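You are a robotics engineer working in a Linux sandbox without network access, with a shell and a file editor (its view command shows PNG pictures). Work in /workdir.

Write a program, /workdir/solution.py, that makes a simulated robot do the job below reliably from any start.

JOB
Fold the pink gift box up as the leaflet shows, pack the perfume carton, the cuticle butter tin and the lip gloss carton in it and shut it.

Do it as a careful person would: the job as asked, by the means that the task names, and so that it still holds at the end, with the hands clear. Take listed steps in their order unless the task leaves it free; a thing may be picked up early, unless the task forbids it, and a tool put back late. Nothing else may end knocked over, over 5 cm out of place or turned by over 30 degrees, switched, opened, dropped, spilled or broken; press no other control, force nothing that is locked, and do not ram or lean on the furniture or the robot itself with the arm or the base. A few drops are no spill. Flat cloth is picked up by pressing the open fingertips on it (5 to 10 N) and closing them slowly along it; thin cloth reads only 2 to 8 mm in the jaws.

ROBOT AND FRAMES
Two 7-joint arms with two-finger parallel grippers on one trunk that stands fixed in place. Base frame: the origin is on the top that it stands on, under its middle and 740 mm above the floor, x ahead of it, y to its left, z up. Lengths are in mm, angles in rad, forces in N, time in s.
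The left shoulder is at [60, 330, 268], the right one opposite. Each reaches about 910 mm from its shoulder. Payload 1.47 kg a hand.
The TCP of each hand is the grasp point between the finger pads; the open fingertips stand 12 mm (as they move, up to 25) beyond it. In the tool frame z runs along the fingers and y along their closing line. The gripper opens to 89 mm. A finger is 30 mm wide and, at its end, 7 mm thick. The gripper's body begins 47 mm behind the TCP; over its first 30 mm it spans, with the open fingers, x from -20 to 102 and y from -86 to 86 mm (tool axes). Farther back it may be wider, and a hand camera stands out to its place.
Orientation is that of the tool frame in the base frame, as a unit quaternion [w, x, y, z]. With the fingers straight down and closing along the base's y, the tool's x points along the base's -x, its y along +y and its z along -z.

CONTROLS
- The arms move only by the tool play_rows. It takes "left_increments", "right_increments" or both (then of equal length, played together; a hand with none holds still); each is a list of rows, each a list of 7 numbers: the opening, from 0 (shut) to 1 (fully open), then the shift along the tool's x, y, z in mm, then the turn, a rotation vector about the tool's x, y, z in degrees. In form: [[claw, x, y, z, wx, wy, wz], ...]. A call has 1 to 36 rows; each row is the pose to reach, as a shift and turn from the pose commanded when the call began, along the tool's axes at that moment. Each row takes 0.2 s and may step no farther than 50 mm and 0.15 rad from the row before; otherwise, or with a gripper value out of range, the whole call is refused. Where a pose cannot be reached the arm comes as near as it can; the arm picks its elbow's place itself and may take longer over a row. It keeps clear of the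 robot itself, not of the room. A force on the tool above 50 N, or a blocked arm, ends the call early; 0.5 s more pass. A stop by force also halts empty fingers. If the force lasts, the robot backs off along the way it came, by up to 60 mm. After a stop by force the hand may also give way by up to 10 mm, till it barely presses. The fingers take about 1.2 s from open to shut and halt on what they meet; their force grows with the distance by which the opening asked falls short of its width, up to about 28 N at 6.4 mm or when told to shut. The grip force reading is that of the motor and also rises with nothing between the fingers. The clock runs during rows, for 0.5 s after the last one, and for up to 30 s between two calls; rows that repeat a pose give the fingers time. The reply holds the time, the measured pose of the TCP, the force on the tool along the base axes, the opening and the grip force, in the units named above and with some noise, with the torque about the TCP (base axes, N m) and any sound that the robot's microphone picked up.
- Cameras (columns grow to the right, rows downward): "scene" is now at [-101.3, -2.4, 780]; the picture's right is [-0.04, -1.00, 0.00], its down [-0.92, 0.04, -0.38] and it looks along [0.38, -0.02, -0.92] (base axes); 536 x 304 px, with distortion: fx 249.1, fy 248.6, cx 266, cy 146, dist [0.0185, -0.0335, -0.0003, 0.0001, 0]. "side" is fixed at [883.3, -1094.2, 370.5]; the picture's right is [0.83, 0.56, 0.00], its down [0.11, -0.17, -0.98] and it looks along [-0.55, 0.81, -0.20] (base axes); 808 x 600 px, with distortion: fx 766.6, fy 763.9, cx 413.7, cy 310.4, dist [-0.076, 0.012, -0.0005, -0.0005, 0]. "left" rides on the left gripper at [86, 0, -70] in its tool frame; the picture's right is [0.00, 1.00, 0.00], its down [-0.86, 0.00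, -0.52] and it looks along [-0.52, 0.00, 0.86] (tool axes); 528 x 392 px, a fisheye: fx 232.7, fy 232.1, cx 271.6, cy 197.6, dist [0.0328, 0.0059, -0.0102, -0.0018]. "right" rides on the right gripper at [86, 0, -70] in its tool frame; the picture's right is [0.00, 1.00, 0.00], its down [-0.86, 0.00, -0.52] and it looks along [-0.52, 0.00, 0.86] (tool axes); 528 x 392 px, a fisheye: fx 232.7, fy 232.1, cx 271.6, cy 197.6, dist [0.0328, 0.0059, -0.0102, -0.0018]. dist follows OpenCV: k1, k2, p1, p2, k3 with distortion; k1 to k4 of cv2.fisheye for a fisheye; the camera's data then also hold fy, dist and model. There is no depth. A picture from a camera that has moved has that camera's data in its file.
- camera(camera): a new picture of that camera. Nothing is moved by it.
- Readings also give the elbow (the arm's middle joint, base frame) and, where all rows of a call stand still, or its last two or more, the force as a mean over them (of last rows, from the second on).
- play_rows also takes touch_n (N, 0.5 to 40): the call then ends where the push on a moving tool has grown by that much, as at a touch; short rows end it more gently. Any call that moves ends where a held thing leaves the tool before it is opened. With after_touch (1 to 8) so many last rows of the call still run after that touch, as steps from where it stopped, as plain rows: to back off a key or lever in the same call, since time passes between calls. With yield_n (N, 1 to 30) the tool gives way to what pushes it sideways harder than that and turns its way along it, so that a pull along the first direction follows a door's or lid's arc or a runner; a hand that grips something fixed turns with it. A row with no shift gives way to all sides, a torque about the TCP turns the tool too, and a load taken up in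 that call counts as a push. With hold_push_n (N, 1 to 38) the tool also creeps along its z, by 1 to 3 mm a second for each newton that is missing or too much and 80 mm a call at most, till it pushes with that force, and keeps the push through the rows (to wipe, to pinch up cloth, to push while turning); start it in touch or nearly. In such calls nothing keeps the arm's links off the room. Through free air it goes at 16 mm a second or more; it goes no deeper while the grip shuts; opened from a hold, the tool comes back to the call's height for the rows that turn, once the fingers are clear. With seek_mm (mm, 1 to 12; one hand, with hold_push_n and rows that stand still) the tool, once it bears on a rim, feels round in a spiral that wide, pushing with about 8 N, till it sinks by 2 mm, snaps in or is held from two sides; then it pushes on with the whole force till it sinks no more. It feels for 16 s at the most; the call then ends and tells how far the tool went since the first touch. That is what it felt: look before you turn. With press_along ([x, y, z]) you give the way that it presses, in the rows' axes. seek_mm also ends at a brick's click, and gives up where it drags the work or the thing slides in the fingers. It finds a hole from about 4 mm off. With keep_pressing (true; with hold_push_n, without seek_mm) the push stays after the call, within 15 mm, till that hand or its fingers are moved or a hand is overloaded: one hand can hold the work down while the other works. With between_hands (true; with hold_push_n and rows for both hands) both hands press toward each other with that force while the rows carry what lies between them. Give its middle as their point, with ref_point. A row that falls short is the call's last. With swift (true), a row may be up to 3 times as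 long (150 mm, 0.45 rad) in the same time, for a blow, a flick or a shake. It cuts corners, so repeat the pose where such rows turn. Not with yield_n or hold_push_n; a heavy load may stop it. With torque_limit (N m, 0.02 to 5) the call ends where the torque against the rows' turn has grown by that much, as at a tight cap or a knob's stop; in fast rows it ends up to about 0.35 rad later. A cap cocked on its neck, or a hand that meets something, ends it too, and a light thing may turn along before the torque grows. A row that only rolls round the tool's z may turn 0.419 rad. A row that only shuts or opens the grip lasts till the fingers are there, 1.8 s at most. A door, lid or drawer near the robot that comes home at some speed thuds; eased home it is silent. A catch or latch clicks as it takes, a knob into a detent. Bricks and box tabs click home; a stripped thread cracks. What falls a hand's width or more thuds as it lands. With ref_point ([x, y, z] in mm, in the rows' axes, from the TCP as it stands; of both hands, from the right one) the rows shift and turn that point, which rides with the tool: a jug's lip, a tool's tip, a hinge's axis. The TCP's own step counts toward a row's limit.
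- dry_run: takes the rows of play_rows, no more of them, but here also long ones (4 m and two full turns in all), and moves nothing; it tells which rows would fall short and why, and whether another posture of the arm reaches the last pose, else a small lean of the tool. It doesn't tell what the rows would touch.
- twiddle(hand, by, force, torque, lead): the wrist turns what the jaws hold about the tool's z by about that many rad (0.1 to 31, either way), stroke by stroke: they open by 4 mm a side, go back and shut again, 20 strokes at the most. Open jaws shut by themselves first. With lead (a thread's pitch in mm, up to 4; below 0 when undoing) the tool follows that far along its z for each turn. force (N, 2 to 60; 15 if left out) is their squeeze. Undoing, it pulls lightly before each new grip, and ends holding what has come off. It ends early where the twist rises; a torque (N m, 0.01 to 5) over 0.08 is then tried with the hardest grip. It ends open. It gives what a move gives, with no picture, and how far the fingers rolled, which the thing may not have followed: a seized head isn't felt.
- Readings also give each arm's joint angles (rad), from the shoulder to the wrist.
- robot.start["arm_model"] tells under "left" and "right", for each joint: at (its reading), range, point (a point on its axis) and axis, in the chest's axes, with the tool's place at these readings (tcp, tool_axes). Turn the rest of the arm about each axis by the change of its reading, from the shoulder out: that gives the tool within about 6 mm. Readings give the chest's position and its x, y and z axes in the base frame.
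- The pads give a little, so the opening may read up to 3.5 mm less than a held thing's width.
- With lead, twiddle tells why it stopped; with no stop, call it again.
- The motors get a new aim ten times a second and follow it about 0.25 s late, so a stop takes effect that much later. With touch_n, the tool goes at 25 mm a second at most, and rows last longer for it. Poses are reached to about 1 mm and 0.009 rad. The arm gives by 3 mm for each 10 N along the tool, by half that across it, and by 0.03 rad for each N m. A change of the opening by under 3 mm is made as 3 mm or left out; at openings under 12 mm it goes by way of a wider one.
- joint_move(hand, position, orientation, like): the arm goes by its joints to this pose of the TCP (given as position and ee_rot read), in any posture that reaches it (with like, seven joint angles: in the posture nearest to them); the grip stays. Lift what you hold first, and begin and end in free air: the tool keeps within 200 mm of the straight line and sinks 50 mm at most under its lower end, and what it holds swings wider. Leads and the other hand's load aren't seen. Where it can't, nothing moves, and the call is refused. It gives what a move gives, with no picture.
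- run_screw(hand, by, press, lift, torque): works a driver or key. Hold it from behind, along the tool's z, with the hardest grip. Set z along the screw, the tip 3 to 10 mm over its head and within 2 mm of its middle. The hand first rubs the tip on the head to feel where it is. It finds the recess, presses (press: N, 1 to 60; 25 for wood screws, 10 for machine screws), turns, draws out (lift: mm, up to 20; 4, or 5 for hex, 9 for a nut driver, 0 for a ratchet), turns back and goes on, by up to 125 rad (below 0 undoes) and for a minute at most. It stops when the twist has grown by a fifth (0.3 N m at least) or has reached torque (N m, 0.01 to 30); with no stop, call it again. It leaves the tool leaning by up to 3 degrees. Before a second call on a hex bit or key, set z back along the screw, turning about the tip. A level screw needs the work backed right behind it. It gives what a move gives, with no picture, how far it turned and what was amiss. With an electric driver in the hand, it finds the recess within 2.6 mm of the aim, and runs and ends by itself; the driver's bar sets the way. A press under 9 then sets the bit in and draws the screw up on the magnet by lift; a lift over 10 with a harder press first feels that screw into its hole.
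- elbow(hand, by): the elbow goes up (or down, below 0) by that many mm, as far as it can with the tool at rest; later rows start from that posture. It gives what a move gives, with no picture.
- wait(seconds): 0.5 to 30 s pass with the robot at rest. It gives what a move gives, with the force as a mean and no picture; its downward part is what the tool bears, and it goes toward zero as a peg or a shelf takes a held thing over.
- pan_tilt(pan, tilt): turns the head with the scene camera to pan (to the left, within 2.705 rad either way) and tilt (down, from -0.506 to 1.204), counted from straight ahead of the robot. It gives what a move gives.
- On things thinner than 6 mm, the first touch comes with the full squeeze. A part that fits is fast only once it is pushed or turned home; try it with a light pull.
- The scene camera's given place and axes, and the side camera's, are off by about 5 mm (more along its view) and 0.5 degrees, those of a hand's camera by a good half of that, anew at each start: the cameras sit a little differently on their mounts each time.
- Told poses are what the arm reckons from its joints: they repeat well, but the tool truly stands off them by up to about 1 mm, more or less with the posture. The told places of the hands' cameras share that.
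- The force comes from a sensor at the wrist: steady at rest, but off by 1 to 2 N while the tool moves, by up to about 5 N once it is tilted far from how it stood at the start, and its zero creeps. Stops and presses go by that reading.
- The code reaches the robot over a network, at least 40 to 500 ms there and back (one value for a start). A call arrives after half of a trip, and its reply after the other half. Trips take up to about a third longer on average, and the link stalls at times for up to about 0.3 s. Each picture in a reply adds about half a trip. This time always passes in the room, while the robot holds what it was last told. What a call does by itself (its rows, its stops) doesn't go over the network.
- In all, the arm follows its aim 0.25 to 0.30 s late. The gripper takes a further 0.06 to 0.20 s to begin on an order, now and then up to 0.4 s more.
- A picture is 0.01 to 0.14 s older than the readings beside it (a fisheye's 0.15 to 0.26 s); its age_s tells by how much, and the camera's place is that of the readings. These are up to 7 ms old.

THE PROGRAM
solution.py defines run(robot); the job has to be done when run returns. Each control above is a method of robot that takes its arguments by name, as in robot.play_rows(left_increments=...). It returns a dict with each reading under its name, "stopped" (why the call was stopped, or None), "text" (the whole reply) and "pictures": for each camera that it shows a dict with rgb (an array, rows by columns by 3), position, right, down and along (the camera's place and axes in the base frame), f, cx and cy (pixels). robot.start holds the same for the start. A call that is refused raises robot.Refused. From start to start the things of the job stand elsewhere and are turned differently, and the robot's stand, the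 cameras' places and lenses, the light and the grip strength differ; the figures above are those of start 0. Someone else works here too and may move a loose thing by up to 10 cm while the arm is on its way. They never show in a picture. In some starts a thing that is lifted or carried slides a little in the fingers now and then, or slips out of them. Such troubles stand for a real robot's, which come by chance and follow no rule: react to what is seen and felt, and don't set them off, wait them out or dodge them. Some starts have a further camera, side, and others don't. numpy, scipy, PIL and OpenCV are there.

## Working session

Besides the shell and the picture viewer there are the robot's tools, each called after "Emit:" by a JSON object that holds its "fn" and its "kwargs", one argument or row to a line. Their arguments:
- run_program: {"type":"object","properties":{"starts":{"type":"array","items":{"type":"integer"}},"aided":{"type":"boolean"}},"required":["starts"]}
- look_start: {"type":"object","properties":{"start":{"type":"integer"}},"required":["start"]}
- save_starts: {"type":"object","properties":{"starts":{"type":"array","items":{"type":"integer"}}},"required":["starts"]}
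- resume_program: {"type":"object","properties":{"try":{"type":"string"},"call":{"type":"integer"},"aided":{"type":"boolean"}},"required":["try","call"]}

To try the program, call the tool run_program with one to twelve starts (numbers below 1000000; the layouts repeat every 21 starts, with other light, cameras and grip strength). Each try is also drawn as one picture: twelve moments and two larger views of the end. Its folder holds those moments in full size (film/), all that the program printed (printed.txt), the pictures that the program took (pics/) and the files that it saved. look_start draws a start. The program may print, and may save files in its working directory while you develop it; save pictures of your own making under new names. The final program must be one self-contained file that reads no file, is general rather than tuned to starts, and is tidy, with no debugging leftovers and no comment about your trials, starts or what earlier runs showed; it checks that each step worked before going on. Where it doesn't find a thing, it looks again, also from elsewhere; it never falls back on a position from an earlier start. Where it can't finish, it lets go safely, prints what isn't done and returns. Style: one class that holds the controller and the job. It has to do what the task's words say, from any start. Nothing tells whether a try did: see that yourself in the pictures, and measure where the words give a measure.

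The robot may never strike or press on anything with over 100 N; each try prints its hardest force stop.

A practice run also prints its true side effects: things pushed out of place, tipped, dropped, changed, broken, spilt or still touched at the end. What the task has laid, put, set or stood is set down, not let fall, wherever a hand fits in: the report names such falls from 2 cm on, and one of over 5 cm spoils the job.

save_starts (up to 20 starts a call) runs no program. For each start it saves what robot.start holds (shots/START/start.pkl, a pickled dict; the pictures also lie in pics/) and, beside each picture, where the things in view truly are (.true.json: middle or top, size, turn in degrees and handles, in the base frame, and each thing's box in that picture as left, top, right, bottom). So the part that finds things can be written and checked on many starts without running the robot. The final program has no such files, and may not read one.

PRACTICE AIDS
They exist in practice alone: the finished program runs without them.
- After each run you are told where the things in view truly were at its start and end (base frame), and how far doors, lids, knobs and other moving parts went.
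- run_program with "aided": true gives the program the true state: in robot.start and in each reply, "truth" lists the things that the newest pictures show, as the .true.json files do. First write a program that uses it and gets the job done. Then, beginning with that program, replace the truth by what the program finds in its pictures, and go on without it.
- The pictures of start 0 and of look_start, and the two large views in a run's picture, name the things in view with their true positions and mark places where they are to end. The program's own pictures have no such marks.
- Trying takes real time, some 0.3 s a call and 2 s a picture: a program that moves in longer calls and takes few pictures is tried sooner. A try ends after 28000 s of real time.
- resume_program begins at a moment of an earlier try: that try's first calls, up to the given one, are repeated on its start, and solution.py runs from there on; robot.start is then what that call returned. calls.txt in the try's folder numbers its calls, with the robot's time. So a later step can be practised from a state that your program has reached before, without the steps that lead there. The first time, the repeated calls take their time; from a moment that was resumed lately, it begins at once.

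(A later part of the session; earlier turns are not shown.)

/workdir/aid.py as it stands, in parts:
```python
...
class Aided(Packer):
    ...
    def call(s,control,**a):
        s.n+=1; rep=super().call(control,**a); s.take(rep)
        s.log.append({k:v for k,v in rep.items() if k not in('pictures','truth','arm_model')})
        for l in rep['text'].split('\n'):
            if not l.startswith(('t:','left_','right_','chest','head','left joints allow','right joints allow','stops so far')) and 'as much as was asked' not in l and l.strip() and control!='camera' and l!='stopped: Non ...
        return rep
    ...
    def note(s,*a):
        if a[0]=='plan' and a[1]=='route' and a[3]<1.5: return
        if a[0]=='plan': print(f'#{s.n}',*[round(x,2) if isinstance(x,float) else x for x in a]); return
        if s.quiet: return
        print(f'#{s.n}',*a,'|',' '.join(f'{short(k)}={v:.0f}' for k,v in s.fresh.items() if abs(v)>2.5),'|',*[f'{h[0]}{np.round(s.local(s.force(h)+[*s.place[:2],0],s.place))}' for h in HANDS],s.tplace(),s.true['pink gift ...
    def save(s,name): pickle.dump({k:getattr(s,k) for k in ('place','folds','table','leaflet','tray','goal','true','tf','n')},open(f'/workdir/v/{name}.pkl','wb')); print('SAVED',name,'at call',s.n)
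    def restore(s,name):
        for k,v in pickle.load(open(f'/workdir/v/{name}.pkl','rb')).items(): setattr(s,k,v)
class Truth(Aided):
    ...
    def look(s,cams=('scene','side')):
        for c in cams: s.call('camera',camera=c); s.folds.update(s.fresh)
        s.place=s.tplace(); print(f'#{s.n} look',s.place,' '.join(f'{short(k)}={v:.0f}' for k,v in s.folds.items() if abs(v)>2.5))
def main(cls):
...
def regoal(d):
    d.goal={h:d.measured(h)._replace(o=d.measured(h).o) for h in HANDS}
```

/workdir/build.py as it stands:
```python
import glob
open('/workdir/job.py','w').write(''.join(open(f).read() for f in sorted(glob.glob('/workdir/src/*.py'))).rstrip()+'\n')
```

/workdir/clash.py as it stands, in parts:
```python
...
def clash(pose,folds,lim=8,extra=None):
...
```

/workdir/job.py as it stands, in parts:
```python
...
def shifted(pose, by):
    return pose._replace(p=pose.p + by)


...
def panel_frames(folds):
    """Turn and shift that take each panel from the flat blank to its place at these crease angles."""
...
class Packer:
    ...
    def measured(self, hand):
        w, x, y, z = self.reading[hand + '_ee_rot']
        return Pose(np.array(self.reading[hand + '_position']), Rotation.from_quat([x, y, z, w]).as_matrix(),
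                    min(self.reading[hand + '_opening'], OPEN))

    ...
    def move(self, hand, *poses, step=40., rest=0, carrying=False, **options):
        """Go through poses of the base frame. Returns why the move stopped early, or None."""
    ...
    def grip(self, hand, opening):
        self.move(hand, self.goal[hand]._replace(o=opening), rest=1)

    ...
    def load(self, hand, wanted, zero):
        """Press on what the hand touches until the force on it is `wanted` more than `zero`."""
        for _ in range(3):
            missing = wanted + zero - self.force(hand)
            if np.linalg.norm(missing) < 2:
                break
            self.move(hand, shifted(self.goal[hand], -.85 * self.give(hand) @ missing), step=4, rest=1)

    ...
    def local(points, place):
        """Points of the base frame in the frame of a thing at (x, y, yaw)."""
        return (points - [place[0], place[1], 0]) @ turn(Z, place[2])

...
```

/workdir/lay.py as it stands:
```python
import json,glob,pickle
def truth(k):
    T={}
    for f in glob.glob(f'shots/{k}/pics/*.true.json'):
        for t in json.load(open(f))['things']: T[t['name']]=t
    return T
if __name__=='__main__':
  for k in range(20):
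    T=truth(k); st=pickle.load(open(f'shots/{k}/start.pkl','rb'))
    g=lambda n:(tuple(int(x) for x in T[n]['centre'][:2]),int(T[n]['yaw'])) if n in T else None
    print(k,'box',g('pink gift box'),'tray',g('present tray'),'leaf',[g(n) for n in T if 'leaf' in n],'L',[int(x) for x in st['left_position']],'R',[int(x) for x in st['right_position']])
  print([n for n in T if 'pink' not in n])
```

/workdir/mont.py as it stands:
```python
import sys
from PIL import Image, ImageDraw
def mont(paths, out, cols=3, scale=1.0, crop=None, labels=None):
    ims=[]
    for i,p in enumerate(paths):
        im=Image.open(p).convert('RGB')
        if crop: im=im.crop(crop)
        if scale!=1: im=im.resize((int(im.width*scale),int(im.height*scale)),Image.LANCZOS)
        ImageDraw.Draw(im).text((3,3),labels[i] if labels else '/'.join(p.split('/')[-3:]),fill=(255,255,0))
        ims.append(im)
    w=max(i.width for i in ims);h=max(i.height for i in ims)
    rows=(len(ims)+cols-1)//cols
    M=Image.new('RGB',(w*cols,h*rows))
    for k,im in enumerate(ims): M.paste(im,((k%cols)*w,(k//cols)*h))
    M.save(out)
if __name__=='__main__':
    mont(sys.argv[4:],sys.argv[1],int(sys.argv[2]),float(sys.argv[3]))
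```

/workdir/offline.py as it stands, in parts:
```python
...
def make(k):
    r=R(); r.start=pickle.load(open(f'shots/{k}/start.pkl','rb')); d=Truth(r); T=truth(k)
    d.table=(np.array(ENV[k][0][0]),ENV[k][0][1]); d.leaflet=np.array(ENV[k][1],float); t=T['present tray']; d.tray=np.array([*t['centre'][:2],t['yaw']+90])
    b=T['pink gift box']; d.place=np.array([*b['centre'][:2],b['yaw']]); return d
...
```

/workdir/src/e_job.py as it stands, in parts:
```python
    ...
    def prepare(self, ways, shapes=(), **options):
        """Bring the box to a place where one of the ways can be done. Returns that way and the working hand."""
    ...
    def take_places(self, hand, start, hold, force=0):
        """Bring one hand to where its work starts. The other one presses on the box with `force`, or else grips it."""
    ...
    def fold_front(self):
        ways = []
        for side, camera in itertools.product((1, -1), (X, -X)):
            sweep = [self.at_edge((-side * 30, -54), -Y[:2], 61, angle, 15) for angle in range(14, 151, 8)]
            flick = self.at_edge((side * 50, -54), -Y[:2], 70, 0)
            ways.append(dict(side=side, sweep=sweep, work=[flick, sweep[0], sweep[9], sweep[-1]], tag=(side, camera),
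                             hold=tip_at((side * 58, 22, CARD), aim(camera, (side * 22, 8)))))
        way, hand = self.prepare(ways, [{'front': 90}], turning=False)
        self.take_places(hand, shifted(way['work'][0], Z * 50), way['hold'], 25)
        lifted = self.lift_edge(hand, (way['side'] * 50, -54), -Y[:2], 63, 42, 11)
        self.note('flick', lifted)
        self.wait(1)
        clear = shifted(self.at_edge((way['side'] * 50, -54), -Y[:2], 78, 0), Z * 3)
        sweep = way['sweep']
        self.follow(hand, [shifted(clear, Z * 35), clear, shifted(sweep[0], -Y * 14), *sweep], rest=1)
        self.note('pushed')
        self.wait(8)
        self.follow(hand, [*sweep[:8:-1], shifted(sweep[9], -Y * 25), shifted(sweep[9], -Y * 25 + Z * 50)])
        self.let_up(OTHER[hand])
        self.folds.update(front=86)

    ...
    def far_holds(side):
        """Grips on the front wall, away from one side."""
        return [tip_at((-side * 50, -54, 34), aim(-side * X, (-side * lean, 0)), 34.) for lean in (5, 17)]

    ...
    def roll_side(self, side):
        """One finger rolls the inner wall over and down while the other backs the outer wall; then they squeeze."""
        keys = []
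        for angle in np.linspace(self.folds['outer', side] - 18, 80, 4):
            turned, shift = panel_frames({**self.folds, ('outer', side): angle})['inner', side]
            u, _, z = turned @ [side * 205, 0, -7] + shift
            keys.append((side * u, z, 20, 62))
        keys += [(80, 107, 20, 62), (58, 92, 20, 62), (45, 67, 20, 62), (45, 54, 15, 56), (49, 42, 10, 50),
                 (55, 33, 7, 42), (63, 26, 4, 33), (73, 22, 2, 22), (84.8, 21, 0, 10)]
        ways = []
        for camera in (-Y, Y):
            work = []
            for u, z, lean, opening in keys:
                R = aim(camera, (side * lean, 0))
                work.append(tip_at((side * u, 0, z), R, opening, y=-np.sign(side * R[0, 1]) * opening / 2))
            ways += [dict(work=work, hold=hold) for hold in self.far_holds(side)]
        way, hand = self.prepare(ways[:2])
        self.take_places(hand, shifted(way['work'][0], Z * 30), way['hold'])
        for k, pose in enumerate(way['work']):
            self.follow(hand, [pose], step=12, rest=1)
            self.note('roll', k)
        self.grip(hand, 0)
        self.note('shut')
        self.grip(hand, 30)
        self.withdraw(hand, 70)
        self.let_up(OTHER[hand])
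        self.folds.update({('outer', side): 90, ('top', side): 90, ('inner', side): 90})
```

Emit:
{"fn": "resume_program", "kwargs": {
  "try": "042_start9",
  "call": 188,
  "aided": true
}}

```text
start 9: the program ran to its end; ended at 507 s after 35 calls; force stops 0; side effects: none; picture: runs/043_start9/film.png
truly, at the start (base frame, mm): pink gift box middle [184.0, -114.0, 2.0], turned 56.0 degrees; perfume carton middle [505.0, 158.0, 13.0], turned -65.0 degrees; pink gift box inside top [181.0, -111.0, 3.0], turned 56.0 degrees; cuticle butter tin middle [432.0, 125.0, 13.0], turned -65.0 degrees; lip gloss carton middle [569.0, 187.0, 13.0], turned -65.0 degrees; pink gift box right front ear middle [318.0, -66.0, 2.0], turned to -0.0 degrees (shut 90.0, open 0.0); present tray middle [496.0, 154.0, 5.0], turned -65.0 degrees; pink gift box front wall middle [255.0, -161.0, 2.0], turned to 0.0 degrees (shut 90.0, open 0.0); pink gift box right outer wall middle [254.0, -10.0, 2.0], turned to -0.0 degrees (shut 90.0, open 0.0); pink gift box right wall top middle [273.0, 19.0, 2.0], turned to 0.0 degrees (shut 90.0, open 0.0); pink gift box right inner wall middle [292.0, 48.0, 2.0], turned to 0.0 degrees (shut 90.0, open 0.0); pink gift box left front ear middle [191.0, -255.0, 2.0], turned to -0.0 degrees (shut 90.0, open 0.0); pink gift box right back ear middle [178.0, 28.0, 2.0], turned to 0.0 degrees (shut 90.0, open 0.0); pink gift box back wall middle [113.0, -66.0, 2.0], turned to -0.0 degrees (shut 90.0, open 0.0); pink gift box left outer wall middle [115.0, -218.0, 2.0], turned to -0.0 degrees (shut 90.0, open 0.0)
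truly, at the end (base frame, mm): pink gift box middle [284.0, -52.0, 2.0], turned 75.0 degrees; perfume carton middle [505.0, 158.0, 13.0], turned -65.0 degrees; pink gift box inside top [280.0, -51.0, 3.0], turned 75.0 degrees; cuticle butter tin middle [432.0, 125.0, 13.0], turned -65.0 degrees; lip gloss carton middle [569.0, 187.0, 13.0], turned -65.0 degrees; pink gift box right inner wall middle [312.0, 51.0, 72.0], turned to 67.2 degrees (shut 90.0, open 0.0); pink gift box right wall top middle [319.0, 77.0, 54.0], turned to 34.1 degrees (shut 90.0, open 0.0); pink gift box right lid wing middle [241.0, 69.0, 115.0], turned to 0.1 degrees (shut 90.0, open 0.0); pink gift box right front ear middle [340.0, 30.0, 34.0], turned to 82.2 degrees (shut 90.0, open 0.0); pink gift box right back ear middle [272.0, 49.0, 36.0], turned to 79.1 degrees (shut 90.0, open 0.0); pink gift box right outer wall middle [313.0, 58.0, 26.0], turned to 51.0 degrees (shut 90.0, open 0.0); pink gift box front wall middle [339.0, -66.0, 33.0], turned to 84.7 degrees (shut 90.0, open 0.0); pink gift box left front ear middle [312.0, -177.0, 31.0], turned to -6.6 degrees (shut 90.0, open 0.0); pink gift box lid middle [213.0, -33.0, 115.0], turned to 5.4 degrees (shut 90.0, open 0.0); pink gift box left lid wing middle [186.0, -134.0, 115.0], turned to 0.1 degrees (shut 90.0, open 0.0); pink gift box back wall middle [226.0, -36.0, 33.0], turned to 77.9 degrees (shut 90.0, open 0.0)
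truly, parts that move: pink gift box right front ear turns from 90 (shut) to 0 (open) degrees: -0 at the start, -0 to 90 on the way, 82.2 at the end; pink gift box front wall turns from 90 (shut) to 0 (open) degrees: 0 at the start, 0 to 90 on the way, 84.7 at the end; pink gift box right outer wall turns from 90 (shut) to 0 (open) degrees: -0 at the start, -0 to 90.5 on the way, 51 at the end; pink gift box right wall top turns from 90 (shut) to 0 (open) degrees: 0 at the start, 0 to 67.3 on the way, 34.1 at the end; pink gift box right inner wall turns from 90 (shut) to 0 (open) degrees: 0 at the start, 0 to 123 on the way, 67.2 at the end; pink gift box left front ear turns from 90 (shut) to 0 (open) degrees: -0 at the start, -6.6 to -0 on the way, -6.6 at the end; pink gift box right back ear turns from 90 (shut) to 0 (open) degrees: 0 at the start, 0 to 97.6 on the way, 79.1 at the end; pink gift box back wall turns from 90 (shut) to 0 (open) degrees: -0 at the start, -0 to 77.9 on the way, 77.9 at the end
#176 look [285. -51.  75.] front=85 back=76 lid=6 tuck=24 fe+=81 be+=79 o+=44 t+=20 i+=9 fe-=-7 be-=-8
#176 plan 0.02 left [285. -51.  75.] None
#184 roll 0 | front=90 fe-=-7 i+=9 t+=20 o+=42 back=76 be-=-8 be+=79 fe+=85 | l[-0.  0. -0.] r[0. 0. 1.] [284. -52.  75.] 0
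#185 roll 1 | i+=9 front=90 fe-=-7 t+=20 o+=47 be+=79 fe+=86 back=76 | l[-0.  1. -0.] r[0. 0. 1.] [284. -52.  75.] 0
#186 roll 2 | i+=9 front=90 fe-=-7 t+=23 o+=62 be+=80 fe+=87 back=76 | l[-0.  0. -0.] r[0. 0. 1.] [284. -52.  75.] 0
#187 roll 3 | i+=11 front=90 t+=26 fe-=-7 o+=75 be+=85 fe+=88 back=76 | l[-0.  0. -0.] r[0. 0. 0.] [284. -52.  75.] 0
#188 roll 4 | i+=14 t+=31 front=90 fe-=-7 o+=80 be+=86 fe+=89 back=76 | l[-0.  0.  0.] r[ 0. -0.  0.] [284. -52.  75.] 0
#189 roll 5 | t+=38 i+=17 front=90 fe-=-7 o+=90 fe+=90 be+=92 lid=5 | l[1. 0. 0.] r[-1. -0.  0.] [284. -52.  75.] 0
#192 roll 6 | t+=63 i+=27 o+=90 fe+=90 be+=96 front=90 fe-=-7 back=76 lid=5 | l[1. 1. 2.] r[-1.  0.  0.] [284. -52.  75.] 0
#193 roll 7 | t+=67 i+=39 o+=90 fe+=90 be+=98 front=90 fe-=-7 back=76 lid=5 | l[-0.  1.  2.] r[-1. -0.  0.] [284. -52.  75.] 0
#194 roll 8 | t+=65 i+=58 o+=88 fe+=89 be+=91 front=90 fe-=-7 back=76 lid=5 | l[-1.  1.  1.] r[ 1. -0.  0.] [285. -52.  75.] 0
#197 roll 9 | i+=74 t+=63 o+=88 fe+=89 be+=89 front=90 fe-=-7 back=76 lid=5 | l[-2.  1.  1.] r[ 2. -0.  0.] [285. -52.  75.] 0
#198 roll 10 | i+=89 t+=59 o+=88 fe+=89 be+=89 front=90 fe-=-7 back=76 lid=5 | l[-2.  0.  2.] r[ 1.  0. -0.] [284. -51.  75.] 0
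#199 roll 11 | i+=104 o+=89 t+=55 fe+=89 be+=89 front=90 fe-=-7 back=76 | l[-3.  1.  2.] r[2. 0. 0.] [285. -51.  75.] 0
#202 roll 12 | i+=116 o+=90 t+=54 fe+=90 be+=89 front=90 fe-=-7 back=77 | l[-4. -1.  2.] r[4. 1. 1.] [285. -50.  75.] 0
#203 shut | i+=123 o+=90 t+=56 fe+=90 be+=90 front=90 fe-=-7 back=77 | l[-2. -0. -0.] r[2. 1. 1.] [284. -51.  75.] 0
#210 look [284. -52.  75.] front=85 back=78 lid=5 tuck=24 fe+=82 be+=79 o+=51 t+=34 i+=67 fe-=-7 be-=-8
SAVED s9g at call 210
```

```bash
cd /workdir; ls runs/043_start9/pics; python mont.py v/m.png 2 1.4 runs/043_start9/pics/*_left.png
```

```text
233_side.json
233_side.png
234_side.json
234_side.png
250_left.json
250_left.png
251_side.json
251_side.png
255_left.json
255_left.png
256_side.json
256_side.png
260_left.json
260_left.png
261_side.json
261_side.png
268_left.json
268_left.png
269_scene.json
269_scene.png
270_side.json
270_side.png
```

View /workdir/v/m.png

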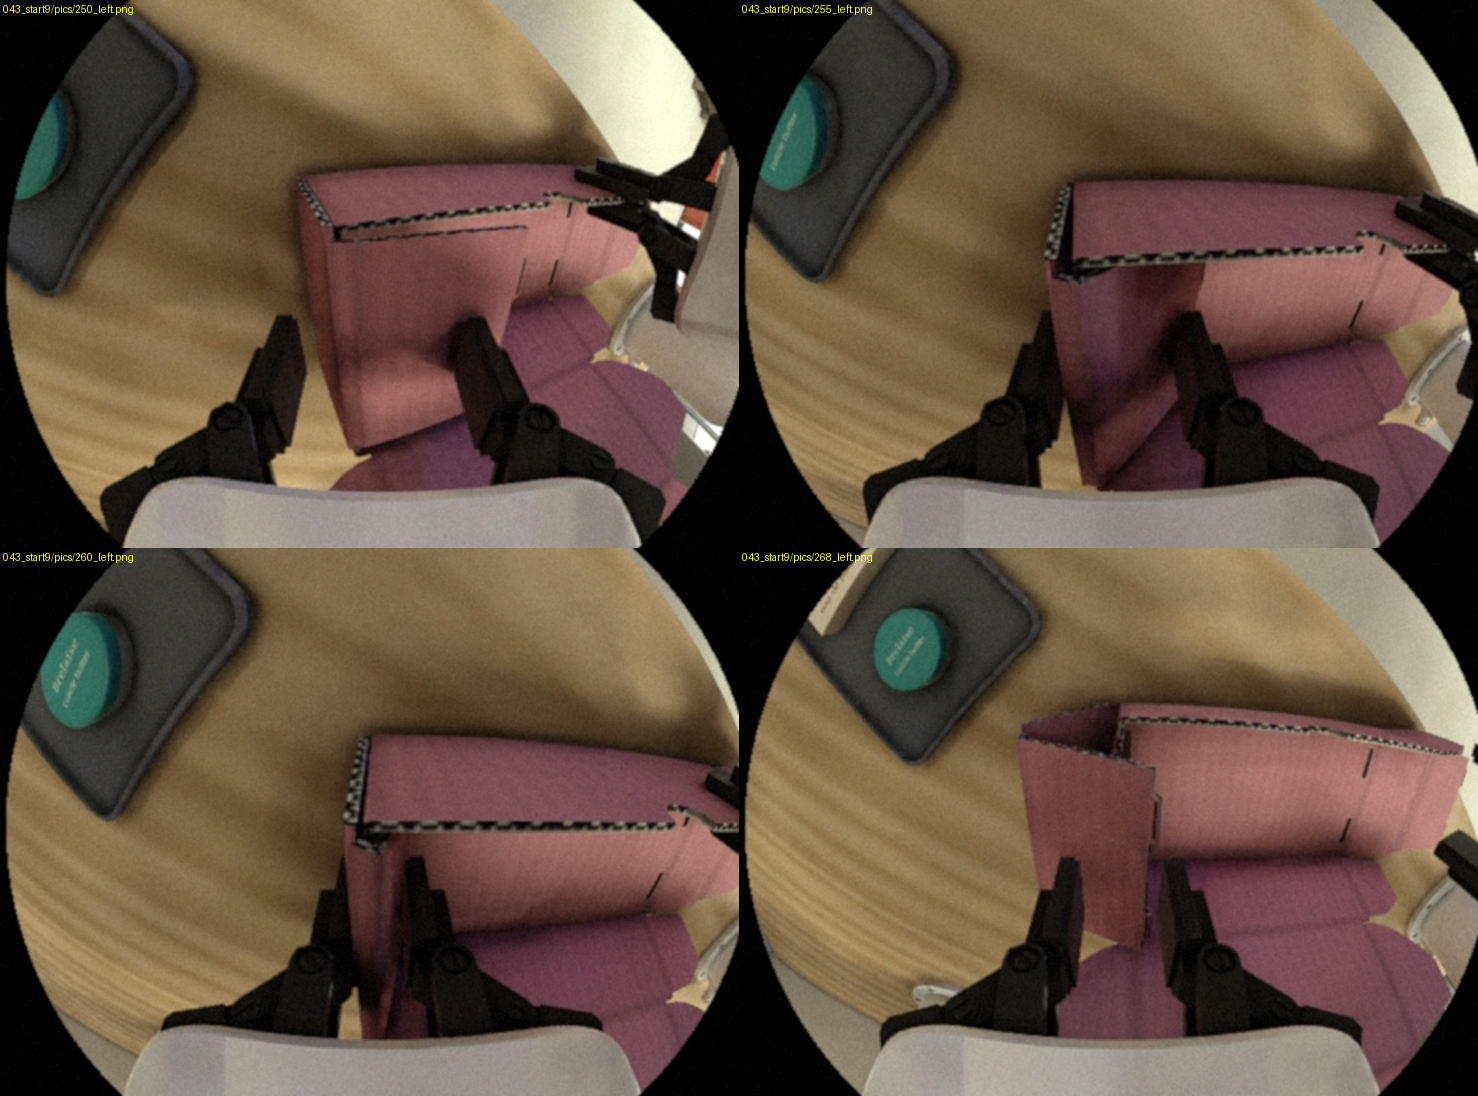

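```bash
cd /workdir; tail -14 runs/043_start9/calls.txt; python - <<'E'
import pickle
L=pickle.load(open('runs/043_start9/log.pkl','rb'))
print(len(L)); print(L[27]['text'])
E
cat > solution.py <<'E'
import sys; sys.path.insert(0,'/workdir')
from aid import *
@main(Truth)
def run(d):
    d.restore('s9g'); regoal(d); d.goal['left']=d.goal['left']._replace(o=0); d.goal['right']=d.goal['right']._replace(o=0)
    h='left'; d.call('camera',camera='left')
    def st(*a): d.note(*a,round(d.reading['left_opening'],1),round(d.reading['left_gripper_force'],1),np.round(d.local(d.measured(h).p,d.place),1))
    st('start')
    for k in range(6):
        d.move(h,shifted(d.goal[h],-Z*2.5),step=2,rest=1); st('down',k)
    d.call('camera',camera='left')
    d.grip(h,14); st('open')
    d.grip(h,22); st('open')
    d.call('camera',camera='left')
E
```

```text
210 494.4 s camera
211 495.6 s play_rows
212 496.7 s play_rows
213 497.8 s play_rows
214 498.0 s camera
215 498.3 s camera
216 500.0 s play_rows
217 501.5 s play_rows
218 502.8 s play_rows
219 504.5 s play_rows
220 506.0 s play_rows
221 506.2 s camera
222 506.4 s camera
223 506.7 s camera
35
t: 500.0
left_position: [309.3, 35.1, 47.5]
left_ee_rot: [-0.003, 0.991, -0.13, -0.001]
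left_wrist_force: [-0.4, -1.6, -0.1]
left_mean force: [-0.62, -2.46, 0.88]
left_moment: [0.16, -0.03, -0.05]
left_opening: 9.3
left_gripper_force: 27.5
left_joint angles: [-0.906, -0.38, 1.834, 2.513, 0.648, 0.632, 0.136]
left_elbow: [25.0, 203.0, 535.0]
right_position: [322.0, -120.1, 57.0]
right_ee_rot: [0.117, -0.601, 0.786, 0.091]
right_wrist_force: [-0.1, 1.6, 0.7]
right_mean force: [0.09, 2.78, 0.45]
right_moment: [-0.09, 0.03, -0.01]
right_opening: 2.9
right_gripper_force: 24.6
right_joint angles: [0.257, -0.171, 0.468, 2.847, 0.899, 0.307, 1.717]
right_elbow: [50.9, -307.8, 565.1]
left joints allow a turn about the tool's z of: [3.491, -3.316]
chest position: [0.1, -0.0, 268.0]
chest axes: [[1.0, 0.0, 0.0], [0.0, 1.0, 0.0], [0.0, 0.0, 1.0]]
head pan, tilt: [0.105, 1.108]
```

Emit:
{"fn": "resume_program", "kwargs": {
  "try": "043_start9",
  "call": 216,
  "aided": true
}}

```text
start 9: the program ran to its end; ended at 512 s after 11 calls; force stops 0; side effects: gift front is still touched; gift right inner is still touched; picture: runs/044_start9/film.png
truly, at the start (base frame, mm): pink gift box middle [184.0, -114.0, 2.0], turned 56.0 degrees; perfume carton middle [505.0, 158.0, 13.0], turned -65.0 degrees; pink gift box inside top [181.0, -111.0, 3.0], turned 56.0 degrees; cuticle butter tin middle [432.0, 125.0, 13.0], turned -65.0 degrees; lip gloss carton middle [569.0, 187.0, 13.0], turned -65.0 degrees; pink gift box right front ear middle [318.0, -66.0, 2.0], turned to -0.0 degrees (shut 90.0, open 0.0); present tray middle [496.0, 154.0, 5.0], turned -65.0 degrees; pink gift box front wall middle [255.0, -161.0, 2.0], turned to 0.0 degrees (shut 90.0, open 0.0); pink gift box right outer wall middle [254.0, -10.0, 2.0], turned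 to -0.0 degrees (shut 90.0, open 0.0); pink gift box right wall top middle [273.0, 19.0, 2.0], turned to 0.0 degrees (shut 90.0, open 0.0); pink gift box right inner wall middle [292.0, 48.0, 2.0], turned to 0.0 degrees (shut 90.0, open 0.0); pink gift box left front ear middle [191.0, -255.0, 2.0], turned to -0.0 degrees (shut 90.0, open 0.0); pink gift box right back ear middle [178.0, 28.0, 2.0], turned to 0.0 degrees (shut 90.0, open 0.0); pink gift box back wall middle [113.0, -66.0, 2.0], turned to -0.0 degrees (shut 90.0, open 0.0); pink gift box left outer wall middle [115.0, -218.0, 2.0], turned to -0.0 degrees (shut 90.0, open 0.0)
truly, at the end (base frame, mm): pink gift box middle [284.0, -51.0, 2.0], turned 75.0 degrees; perfume carton middle [505.0, 158.0, 13.0], turned -65.0 degrees; pink gift box inside top [281.0, -50.0, 3.0], turned 75.0 degrees; cuticle butter tin middle [432.0, 125.0, 13.0], turned -65.0 degrees; lip gloss carton middle [569.0, 187.0, 13.0], turned -65.0 degrees; pink gift box right inner wall middle [306.0, 29.0, 38.0], turned to 115.5 degrees (shut 90.0, open 0.0); pink gift box right outer wall middle [309.0, 39.0, 33.0], turned to 89.9 degrees (shut 90.0, open 0.0); pink gift box right wall top middle [308.0, 36.0, 67.0], turned to 55.0 degrees (shut 90.0, open 0.0); pink gift box right front ear middle [337.0, 28.0, 32.0], turned to 89.5 degrees (shut 90.0, open 0.0); pink gift box right back ear middle [274.0, 45.0, 35.0], turned to 89.5 degrees (shut 90.0, open 0.0); pink gift box front wall middle [337.0, -66.0, 33.0], turned to 89.7 degrees (shut 90.0, open 0.0); pink gift box left front ear middle [309.0, -176.0, 32.0], turned to -6.5 degrees (shut 90.0, open 0.0); pink gift box right lid wing middle [246.0, 68.0, 116.0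], turned to 0.1 degrees (shut 90.0, open 0.0); pink gift box left outer wall middle [251.0, -172.0, 2.0], turned to 0.0 degrees (shut 90.0, open 0.0); pink gift box back wall middle [227.0, -36.0, 33.0], turned to 80.3 degrees (shut 90.0, open 0.0); pink gift box left wall top middle [242.0, -205.0, 2.0], turned to -0.0 degrees (shut 90.0, open 0.0)
truly, parts that move: pink gift box right front ear turns from 90 (shut) to 0 (open) degrees: -0 at the start, -0 to 90 on the way, 89.5 at the end; pink gift box front wall turns from 90 (shut) to 0 (open) degrees: 0 at the start, 0 to 90 on the way, 89.7 at the end; pink gift box right outer wall turns from 90 (shut) to 0 (open) degrees: -0 at the start, -0 to 90.5 on the way, 89.9 at the end; pink gift box right wall top turns from 90 (shut) to 0 (open) degrees: 0 at the start, 0 to 67.3 on the way, 55 at the end; pink gift box right inner wall turns from 90 (shut) to 0 (open) degrees: 0 at the start, 0 to 123 on the way, 115.5 at the end; pink gift box left front ear turns from 90 (shut) to 0 (open) degrees: -0 at the start, -6.6 to -0 on the way, -6.5 at the end; pink gift box right back ear turns from 90 (shut) to 0 (open) degrees: 0 at the start, 0 to 97.6 on the way, 89.5 at the end; pink gift box back wall turns from 90 (shut) to 0 (open) degrees: -0 at the start, -0 to 80.3 on the way, 80.3 at the end
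#211 start 9.3 27.8 [91.  -1.8 47.5] | i+=123 o+=90 t+=56 fe+=90 be+=90 front=90 fe-=-7 back=77 | l[-2. -0. -0.] r[2. 1. 1.] [284. -51.  75.] 0
#212 down 0 9.3 28.2 [90.9 -2.2 47.3] | i+=122 o+=90 t+=57 fe+=90 be+=90 front=90 fe-=-7 back=78 | l[-0.  3.  9.] r[ 0. -0.  0.] [284. -51.  75.] 0
#213 down 1 9.3 27.6 [90.8 -2.2 47.2] | i+=122 o+=90 t+=57 fe+=90 be+=90 front=90 fe-=-7 back=78 | l[ 2.  7. 18.] r[ 0. -1. -0.] [284. -51.  75.] 0
#214 down 2 9.3 28.2 [90.8 -2.3 47.2] | i+=122 o+=90 t+=58 fe+=90 be+=90 front=90 fe-=-7 back=79 | l[ 3. 10. 25.] r[-0. -1.  0.] [284. -52.  75.] 0
#215 down 3 9.3 28.0 [90.6 -2.7 47.1] | i+=121 o+=90 t+=58 fe+=90 be+=90 front=90 fe-=-7 back=79 | l[ 6. 12. 35.] r[-1. -2.  0.] [284. -52.  75.] 0
#216 down 4 9.3 28.2 [90.8 -3.  46.3] | i+=120 o+=90 t+=59 fe+=90 be+=90 front=90 fe-=-7 back=80 | l[ 7. 13. 39.] r[-1. -2.  0.] [284. -52.  75.] 0
#217 down 5 9.3 28.0 [90.6 -4.  43.9] | i+=120 o+=90 t+=60 fe+=90 be+=90 front=90 fe-=-7 back=80 | l[ 5. 13. 39.] r[-1. -2.  0.] [285. -52.  75.] 0
#219 open 14.5 0.5 [90.7 -4.  44.2] | i+=118 o+=90 t+=57 fe+=90 be+=90 front=90 fe-=-6 back=80 | l[-2.  0.  0.] r[ 2. -0.  0.] [285. -51.  75.] 0
#220 open 22.3 0.2 [90.7 -4.  44.2] | i+=116 o+=90 t+=55 fe+=90 be+=90 front=90 fe-=-6 back=80 | l[-1.  0.  0.] r[1. 0. 0.] [284. -51.  75.] 0
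```

```bash
cd /workdir; python - <<'E'
import re
s=open('src/e_job.py').read()
a=s.index("        keys = []\n        for angle in np.linspace(self.folds['outer'"); b=s.index("        ways = []\n        for camera in (-Y, Y):")
s=s[:a]+'''        keys = []
        for angle in np.linspace(self.folds['outer', side] - 18, 80, 4):
            turned, shift = panel_frames({**self.folds, ('outer', side): angle})['inner', side]
            u, _, z = turned @ [side * 182, 0, -7] + shift
            keys.append((side * u, z, 18, 30))
        keys += [(88, 87, 18, 30), (78, 82, 15, 27), (73, 72, 8, 24), (73, 62, 4, 23), (74, 54, 0, 22), (76, 45, 0, 20),
                 (78, 36, 0, 18), (81, 26, 0, 14), (84.8, 20, 0, 10)]
'''+s[b:]
open('src/e_job.py','w').write(s)
E
python build.py
cat > solution.py <<'E'
import sys; sys.path.insert(0,'/workdir')
from aid import *
@main(Truth)
def run(d):
    d.restore('s9f'); regoal(d); d.look(('side',))
    note=d.note
    def n(*a):
        if a[0]=='roll' and a[1] in (3,6,9,12): d.call('camera',camera='left')
        note(*a)
    d.note=n
    d.roll_side(1); d.look(('left','scene','side')); d.save('s9g')
E
```

```text
(no output)
```

Emit:
{"fn": "resume_program", "kwargs": {
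  "try": "042_start9",
  "call": 188,
  "aided": true
}}

```text
start 9: the program ran to its end; ended at 513 s after 33 calls; force stops 0; side effects: gift right inner is still touched; picture: runs/045_start9/film.png
truly, at the start (base frame, mm): pink gift box middle [184.0, -114.0, 2.0], turned 56.0 degrees; perfume carton middle [505.0, 158.0, 13.0], turned -65.0 degrees; pink gift box inside top [181.0, -111.0, 3.0], turned 56.0 degrees; cuticle butter tin middle [432.0, 125.0, 13.0], turned -65.0 degrees; lip gloss carton middle [569.0, 187.0, 13.0], turned -65.0 degrees; pink gift box right front ear middle [318.0, -66.0, 2.0], turned to -0.0 degrees (shut 90.0, open 0.0); present tray middle [496.0, 154.0, 5.0], turned -65.0 degrees; pink gift box front wall middle [255.0, -161.0, 2.0], turned to 0.0 degrees (shut 90.0, open 0.0); pink gift box right outer wall middle [254.0, -10.0, 2.0], turned to -0.0 degrees (shut 90.0, open 0.0); pink gift box right wall top middle [273.0, 19.0, 2.0], turned to 0.0 degrees (shut 90.0, open 0.0); pink gift box right inner wall middle [292.0, 48.0, 2.0], turned to 0.0 degrees (shut 90.0, open 0.0); pink gift box left front ear middle [191.0, -255.0, 2.0], turned to -0.0 degrees (shut 90.0, open 0.0); pink gift box right back ear middle [178.0, 28.0, 2.0], turned to 0.0 degrees (shut 90.0, open 0.0); pink gift box back wall middle [113.0, -66.0, 2.0], turned to -0.0 degrees (shut 90.0, open 0.0); pink gift box left outer wall middle [115.0, -218.0, 2.0], turned to -0.0 degrees (shut 90.0, open 0.0)
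truly, at the end (base frame, mm): pink gift box middle [277.0, -79.0, 2.0], turned 75.0 degrees; perfume carton middle [505.0, 158.0, 13.0], turned -65.0 degrees; pink gift box inside top [273.0, -78.0, 3.0], turned 75.0 degrees; cuticle butter tin middle [432.0, 125.0, 13.0], turned -65.0 degrees; lip gloss carton middle [569.0, 187.0, 13.0], turned -65.0 degrees; pink gift box right inner wall middle [303.0, 16.0, 86.0], turned to 5.2 degrees (shut 90.0, open 0.0); pink gift box right wall top middle [309.0, 38.0, 60.0], turned to 64.2 degrees (shut 90.0, open 0.0); pink gift box right lid wing middle [234.0, 41.0, 115.0], turned to 0.1 degrees (shut 90.0, open 0.0); pink gift box right outer wall middle [305.0, 25.0, 29.0], turned to 61.8 degrees (shut 90.0, open 0.0); pink gift box right back ear middle [266.0, 21.0, 36.0], turned to 81.1 degrees (shut 90.0, open 0.0); pink gift box right front ear middle [333.0, 1.0, 34.0], turned to 84.6 degrees (shut 90.0, open 0.0); pink gift box front wall middle [332.0, -94.0, 33.0], turned to 84.8 degrees (shut 90.0, open 0.0); pink gift box lid middle [207.0, -60.0, 115.0], turned to 5.4 degrees (shut 90.0, open 0.0); pink gift box left front ear middle [305.0, -204.0, 31.0], turned to -6.5 degrees (shut 90.0, open 0.0); pink gift box tuck flap middle [209.0, -61.0, 194.0], turned to 24.2 degrees (shut 90.0, open 0.0); pink gift box left lid wing middle [179.0, -162.0, 115.0], turned to 0.1 degrees (shut 90.0, open 0.0)
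truly, parts that move: pink gift box right front ear turns from 90 (shut) to 0 (open) degrees: -0 at the start, -0 to 90.1 on the way, 84.6 at the end; pink gift box front wall turns from 90 (shut) to 0 (open) degrees: 0 at the start, 0 to 90.2 on the way, 84.8 at the end; pink gift box right outer wall turns from 90 (shut) to 0 (open) degrees: -0 at the start, -0 to 90.4 on the way, 61.8 at the end; pink gift box right wall top turns from 90 (shut) to 0 (open) degrees: 0 at the start, 0 to 100.5 on the way, 64.2 at the end; pink gift box right inner wall turns from 90 (shut) to 0 (open) degrees: 0 at the start, -6.7 to 17.5 on the way, 5.2 at the end; pink gift box left front ear turns from 90 (shut) to 0 (open) degrees: -0 at the start, -6.6 to -0 on the way, -6.5 at the end; pink gift box right back ear turns from 90 (shut) to 0 (open) degrees: 0 at the start, 0 to 94.2 on the way, 81.1 at the end; pink gift box back wall turns from 90 (shut) to 0 (open) degrees: -0 at the start, -0 to 78.5 on the way, 78 at the end
#176 look [285. -51.  75.] front=85 back=76 lid=6 tuck=24 fe+=81 be+=79 o+=44 t+=20 i+=9 fe-=-7 be-=-8
#176 plan 0.01 left [285. -51.  75.] None
#184 roll 0 | front=90 i+=7 t+=18 fe-=-7 o+=35 back=76 fe+=84 be+=79 lid=5 be-=-8 | l[-0.  0. -0.] r[0. 0. 1.] [277. -80.  75.] 0
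#185 roll 1 | front=90 i+=7 t+=18 fe-=-7 o+=36 back=76 fe+=84 be+=79 lid=5 | l[-0.  0. -0.] r[ 0. -0.  1.] [277. -80.  75.] 0
#186 roll 2 | front=90 i+=8 t+=19 fe-=-7 o+=49 be+=79 fe+=86 back=76 lid=5 | l[-0.  0. -0.] r[ 0. -0.  0.] [277. -80.  75.] 0
#188 roll 3 | i+=9 front=90 t+=22 fe-=-7 o+=62 be+=80 fe+=87 back=76 lid=5 | l[ 0.  0. -0.] r[-0.  0.  0.] [277. -80.  75.] 0
#189 roll 4 | i+=11 front=90 t+=26 o+=70 fe-=-7 be+=83 fe+=88 back=76 lid=5 | l[ 0.  0. -0.] r[-0. -0.  0.] [277. -80.  75.] 0
#190 roll 5 | i+=11 front=90 t+=27 o+=78 be+=86 fe+=89 fe-=-7 back=76 lid=5 | l[-0. -0.  0.] r[-1. -0.  0.] [277. -80.  75.] 0
#192 roll 6 | t+=27 front=90 i+=11 o+=86 be+=88 fe+=89 fe-=-7 back=76 lid=5 | l[1. 1. 1.] r[-1. -0.  0.] [277. -79.  75.] 0
#193 roll 7 | t+=36 front=90 i+=11 o+=90 fe+=90 be+=92 fe-=-7 back=76 lid=5 | l[2. 2. 7.] r[-1. -0.  0.] [277. -79.  75.] 0
#194 roll 8 | t+=54 front=90 i+=10 o+=90 fe+=90 be+=94 fe-=-7 back=76 lid=5 | l[ 2.  2. 16.] r[-1.  1.  0.] [277. -79.  75.] 0
#196 roll 9 | t+=91 i+=6 front=90 o+=70 fe+=88 be+=83 fe-=-7 back=76 lid=5 | l[ 3. -0. 10.] r[-1.  0.  0.] [277. -79.  75.] 0
#197 roll 10 | t+=100 i+=-7 front=90 o+=69 fe+=88 be+=83 fe-=-7 back=76 lid=5 | l[ 6.  8. 26.] r[-1. -0.  1.] [277. -80.  75.] 0
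#198 roll 11 | t+=100 i+=-5 o+=68 front=90 fe+=88 be+=85 fe-=-7 back=77 lid=5 | l[ 5. 10. 34.] r[-3. -1.  1.] [278. -80.  75.] 0
#200 roll 12 | t+=86 o+=69 i+=15 front=90 fe+=88 be+=89 fe-=-7 back=77 lid=5 | l[-1. 12. 39.] r[-3. -0.  1.] [278. -80.  75.] 0
#201 shut | t+=86 o+=69 i+=18 front=90 fe+=88 be+=91 fe-=-7 back=78 lid=5 | l[-2.  9. 35.] r[-2. -1.  0.] [278. -80.  75.] 0
#208 look [277. -79.  75.] front=85 back=76 lid=5 tuck=24 fe+=85 be+=81 o+=62 t+=64 i+=5 fe-=-6 be-=-8
SAVED s9g at call 208
```

```bash
cd /workdir; python - <<'E'
s=open('src/e_job.py').read()
s=s.replace("""            ways += [dict(work=work, hold=hold) for hold in self.far_holds(side)]
        way, hand = self.prepare(ways[:2])
        self.take_places(hand, shifted(way['work'][0], Z * 30), way['hold'])
""","""            ways += [dict(work=[shifted(work[0], side * X * 50), *work], hold=hold) for hold in self.far_holds(side)]
        way, hand = self.prepare(ways[:2])
        self.take_places(hand, way['work'][0], way['hold'])
""")
open('src/e_job.py','w').write(s)
E
python build.py; sed -i 's/(3,6,9,12)/(4,7,10,13)/' solution.py
cat > t.py <<'E'
from clash import *
import offline
d=offline.make(9); d.restore('s9f'); d.place=np.array([285,-51,75.])
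class Stop(Exception): pass
def prep(ways,*a,**k): 
    global W; W=ways; raise Stop
d.prepare=prep
try: d.roll_side(1)
except Stop: pass
for p in W[0]['work'][:5]: print(p.p, clash(p,d.folds,20))
for z in (30,60,100): print(z,clash(shifted(W[0]['work'][0],Z*z),d.folds,20))
E
python t.py
```

```text
[244.1   0.   64.2] 
[194.1   0.   64.2] i+:kn2+=-2
[176.9   0.   86.4] t+:tip+=17 i+:fin+=-5
[153.7   0.  102.1] i+:tip-=10
[126.8   0.  110. ] i+:fin-=1
30 
60 
100 
```

Emit:
{"fn": "resume_program", "kwargs": {
  "try": "042_start9",
  "call": 188,
  "aided": true
}}

```text
start 9: the program ran to its end; ended at 510 s after 34 calls; force stops 0; side effects: none; picture: runs/046_start9/film.png
truly, at the start (base frame, mm): pink gift box middle [184.0, -114.0, 2.0], turned 56.0 degrees; perfume carton middle [505.0, 158.0, 13.0], turned -65.0 degrees; pink gift box inside top [181.0, -111.0, 3.0], turned 56.0 degrees; cuticle butter tin middle [432.0, 125.0, 13.0], turned -65.0 degrees; lip gloss carton middle [569.0, 187.0, 13.0], turned -65.0 degrees; pink gift box right front ear middle [318.0, -66.0, 2.0], turned to -0.0 degrees (shut 90.0, open 0.0); present tray middle [496.0, 154.0, 5.0], turned -65.0 degrees; pink gift box front wall middle [255.0, -161.0, 2.0], turned to 0.0 degrees (shut 90.0, open 0.0); pink gift box right outer wall middle [254.0, -10.0, 2.0], turned to -0.0 degrees (shut 90.0, open 0.0); pink gift box right wall top middle [273.0, 19.0, 2.0], turned to 0.0 degrees (shut 90.0, open 0.0); pink gift box right inner wall middle [292.0, 48.0, 2.0], turned to 0.0 degrees (shut 90.0, open 0.0); pink gift box left front ear middle [191.0, -255.0, 2.0], turned to -0.0 degrees (shut 90.0, open 0.0); pink gift box right back ear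 middle [178.0, 28.0, 2.0], turned to 0.0 degrees (shut 90.0, open 0.0); pink gift box back wall middle [113.0, -66.0, 2.0], turned to -0.0 degrees (shut 90.0, open 0.0); pink gift box left outer wall middle [115.0, -218.0, 2.0], turned to -0.0 degrees (shut 90.0, open 0.0)
truly, at the end (base frame, mm): pink gift box middle [284.0, -52.0, 2.0], turned 75.0 degrees; perfume carton middle [505.0, 158.0, 13.0], turned -65.0 degrees; pink gift box inside top [280.0, -51.0, 3.0], turned 75.0 degrees; cuticle butter tin middle [432.0, 125.0, 13.0], turned -65.0 degrees; lip gloss carton middle [569.0, 187.0, 13.0], turned -65.0 degrees; pink gift box right inner wall middle [311.0, 50.0, 71.0], turned to 68.6 degrees (shut 90.0, open 0.0); pink gift box right lid wing middle [242.0, 68.0, 116.0], turned to 0.1 degrees (shut 90.0, open 0.0); pink gift box right wall top middle [318.0, 76.0, 54.0], turned to 33.4 degrees (shut 90.0, open 0.0); pink gift box right front ear middle [340.0, 29.0, 34.0], turned to 82.2 degrees (shut 90.0, open 0.0); pink gift box right back ear middle [272.0, 48.0, 36.0], turned to 79.1 degrees (shut 90.0, open 0.0); pink gift box right outer wall middle [313.0, 57.0, 26.0], turned to 51.1 degrees (shut 90.0, open 0.0); pink gift box front wall middle [339.0, -67.0, 33.0], turned to 84.7 degrees (shut 90.0, open 0.0); pink gift box left front ear middle [312.0, -177.0, 31.0], turned to -6.6 degrees (shut 90.0, open 0.0); pink gift box lid middle [214.0, -34.0, 115.0], turned to 5.4 degrees (shut 90.0, open 0.0); pink gift box back wall middle [226.0, -37.0, 33.0], turned to 78.7 degrees (shut 90.0, open 0.0); pink gift box left lid wing middle [187.0, -135.0, 116.0], turned to 0.1 degrees (shut 90.0, open 0.0)
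truly, parts that move: pink gift box right front ear turns from 90 (shut) to 0 (open) degrees: -0 at the start, -0 to 90 on the way, 82.2 at the end; pink gift box front wall turns from 90 (shut) to 0 (open) degrees: 0 at the start, 0 to 89.6 on the way, 84.7 at the end; pink gift box right outer wall turns from 90 (shut) to 0 (open) degrees: -0 at the start, -0 to 90.4 on the way, 51.1 at the end; pink gift box right wall top turns from 90 (shut) to 0 (open) degrees: 0 at the start, 0 to 65.9 on the way, 33.4 at the end; pink gift box right inner wall turns from 90 (shut) to 0 (open) degrees: 0 at the start, 0 to 121.6 on the way, 68.6 at the end; pink gift box left front ear turns from 90 (shut) to 0 (open) degrees: -0 at the start, -6.6 to -0 on the way, -6.6 at the end; pink gift box right back ear turns from 90 (shut) to 0 (open) degrees: 0 at the start, 0 to 96.2 on the way, 79.1 at the end; pink gift box back wall turns from 90 (shut) to 0 (open) degrees: -0 at the start, -0 to 78.8 on the way, 78.7 at the end
#176 look [285. -51.  75.] front=85 back=76 lid=6 tuck=24 fe+=81 be+=79 o+=44 t+=20 i+=9 fe-=-7 be-=-8
#176 plan 0.01 left [285. -51.  75.] None
#184 roll 0 | front=89 fe-=-7 i+=9 t+=20 back=76 o+=42 be-=-8 fe+=84 | l[-1.  0. -0.] r[ 0. -0.  1.] [284. -52.  75.] 0
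#185 roll 1 | i+=9 t+=22 front=89 fe-=-7 o+=42 be+=79 fe+=85 back=76 | l[-0.  0.  0.] r[ 0. -0.  0.] [284. -52.  75.] 0
#186 roll 2 | i+=9 t+=21 front=89 fe-=-7 o+=48 be+=79 fe+=85 back=76 | l[-0.  0. -0.] r[0. 0. 1.] [284. -52.  75.] 0
#187 roll 3 | i+=9 t+=21 front=89 fe-=-7 o+=63 be+=80 fe+=87 back=76 | l[-0.  0. -1.] r[0. 0. 1.] [284. -52.  75.] 0
#189 roll 4 | i+=10 t+=24 front=89 fe-=-7 o+=77 be+=85 fe+=88 back=76 | l[ 0. -0.  0.] r[-0.  0.  0.] [284. -52.  75.] 0
#190 roll 5 | i+=12 t+=28 front=89 fe-=-7 o+=86 be+=88 fe+=89 back=76 | l[0. 1. 0.] r[-0.  0.  0.] [284. -52.  75.] 0
#191 roll 6 | i+=14 t+=34 front=89 fe-=-7 o+=90 be+=92 fe+=90 lid=5 | l[1. 0. 0.] r[-1.  1.  0.] [284. -53.  75.] 0
#193 roll 7 | t+=54 i+=20 front=90 fe-=-7 o+=90 fe+=90 be+=94 lid=5 back=76 | l[ 1. -0.  3.] r[-2.  0.  0.] [284. -53.  75.] 0
#194 roll 8 | t+=66 i+=35 o+=90 front=90 fe-=-7 fe+=90 be+=96 lid=5 back=76 | l[0. 1. 5.] r[-1. -0.  0.] [284. -52.  75.] 0
#195 roll 9 | t+=65 i+=60 o+=90 fe+=90 front=90 be+=96 fe-=-7 back=76 lid=5 | l[0. 2. 9.] r[ 0.  0. -0.] [284. -52.  75.] 0
   ! 196 stopped in row 2 (left hand): the held thing left the tool; the commanded pose is now the measured one
#197 roll 10 | t+=58 i+=86 o+=90 fe+=90 be+=93 front=89 fe-=-7 back=76 lid=5 | l[0. 0. 1.] r[0. 0. 0.] [284. -52.  75.] 0
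#198 roll 11 | t+=56 i+=101 o+=90 fe+=90 be+=92 front=90 fe-=-7 back=77 lid=5 | l[-1.  1. 11.] r[-1. -0.  0.] [284. -52.  75.] 0
#199 roll 12 | t+=54 i+=109 o+=89 fe+=89 be+=89 front=90 fe-=-7 back=77 lid=5 | l[ 1.  1. 19.] r[-1.  0.  0.] [284. -52.  75.] 0
#201 roll 13 | t+=56 i+=114 o+=90 fe+=90 be+=89 front=90 fe-=-7 back=77 | l[ 3.  3. 24.] r[ 0. -1.  0.] [284. -52.  75.] 0
#202 shut | t+=58 i+=122 o+=90 fe+=90 be+=90 front=90 fe-=-7 back=78 | l[ 5.  1. 21.] r[-0. -1.  0.] [284. -52.  75.] 0
#209 look [284. -52.  75.] front=85 back=79 lid=5 tuck=24 fe+=82 be+=79 o+=51 t+=33 i+=69 fe-=-7 be-=-8
SAVED s9g at call 209
```

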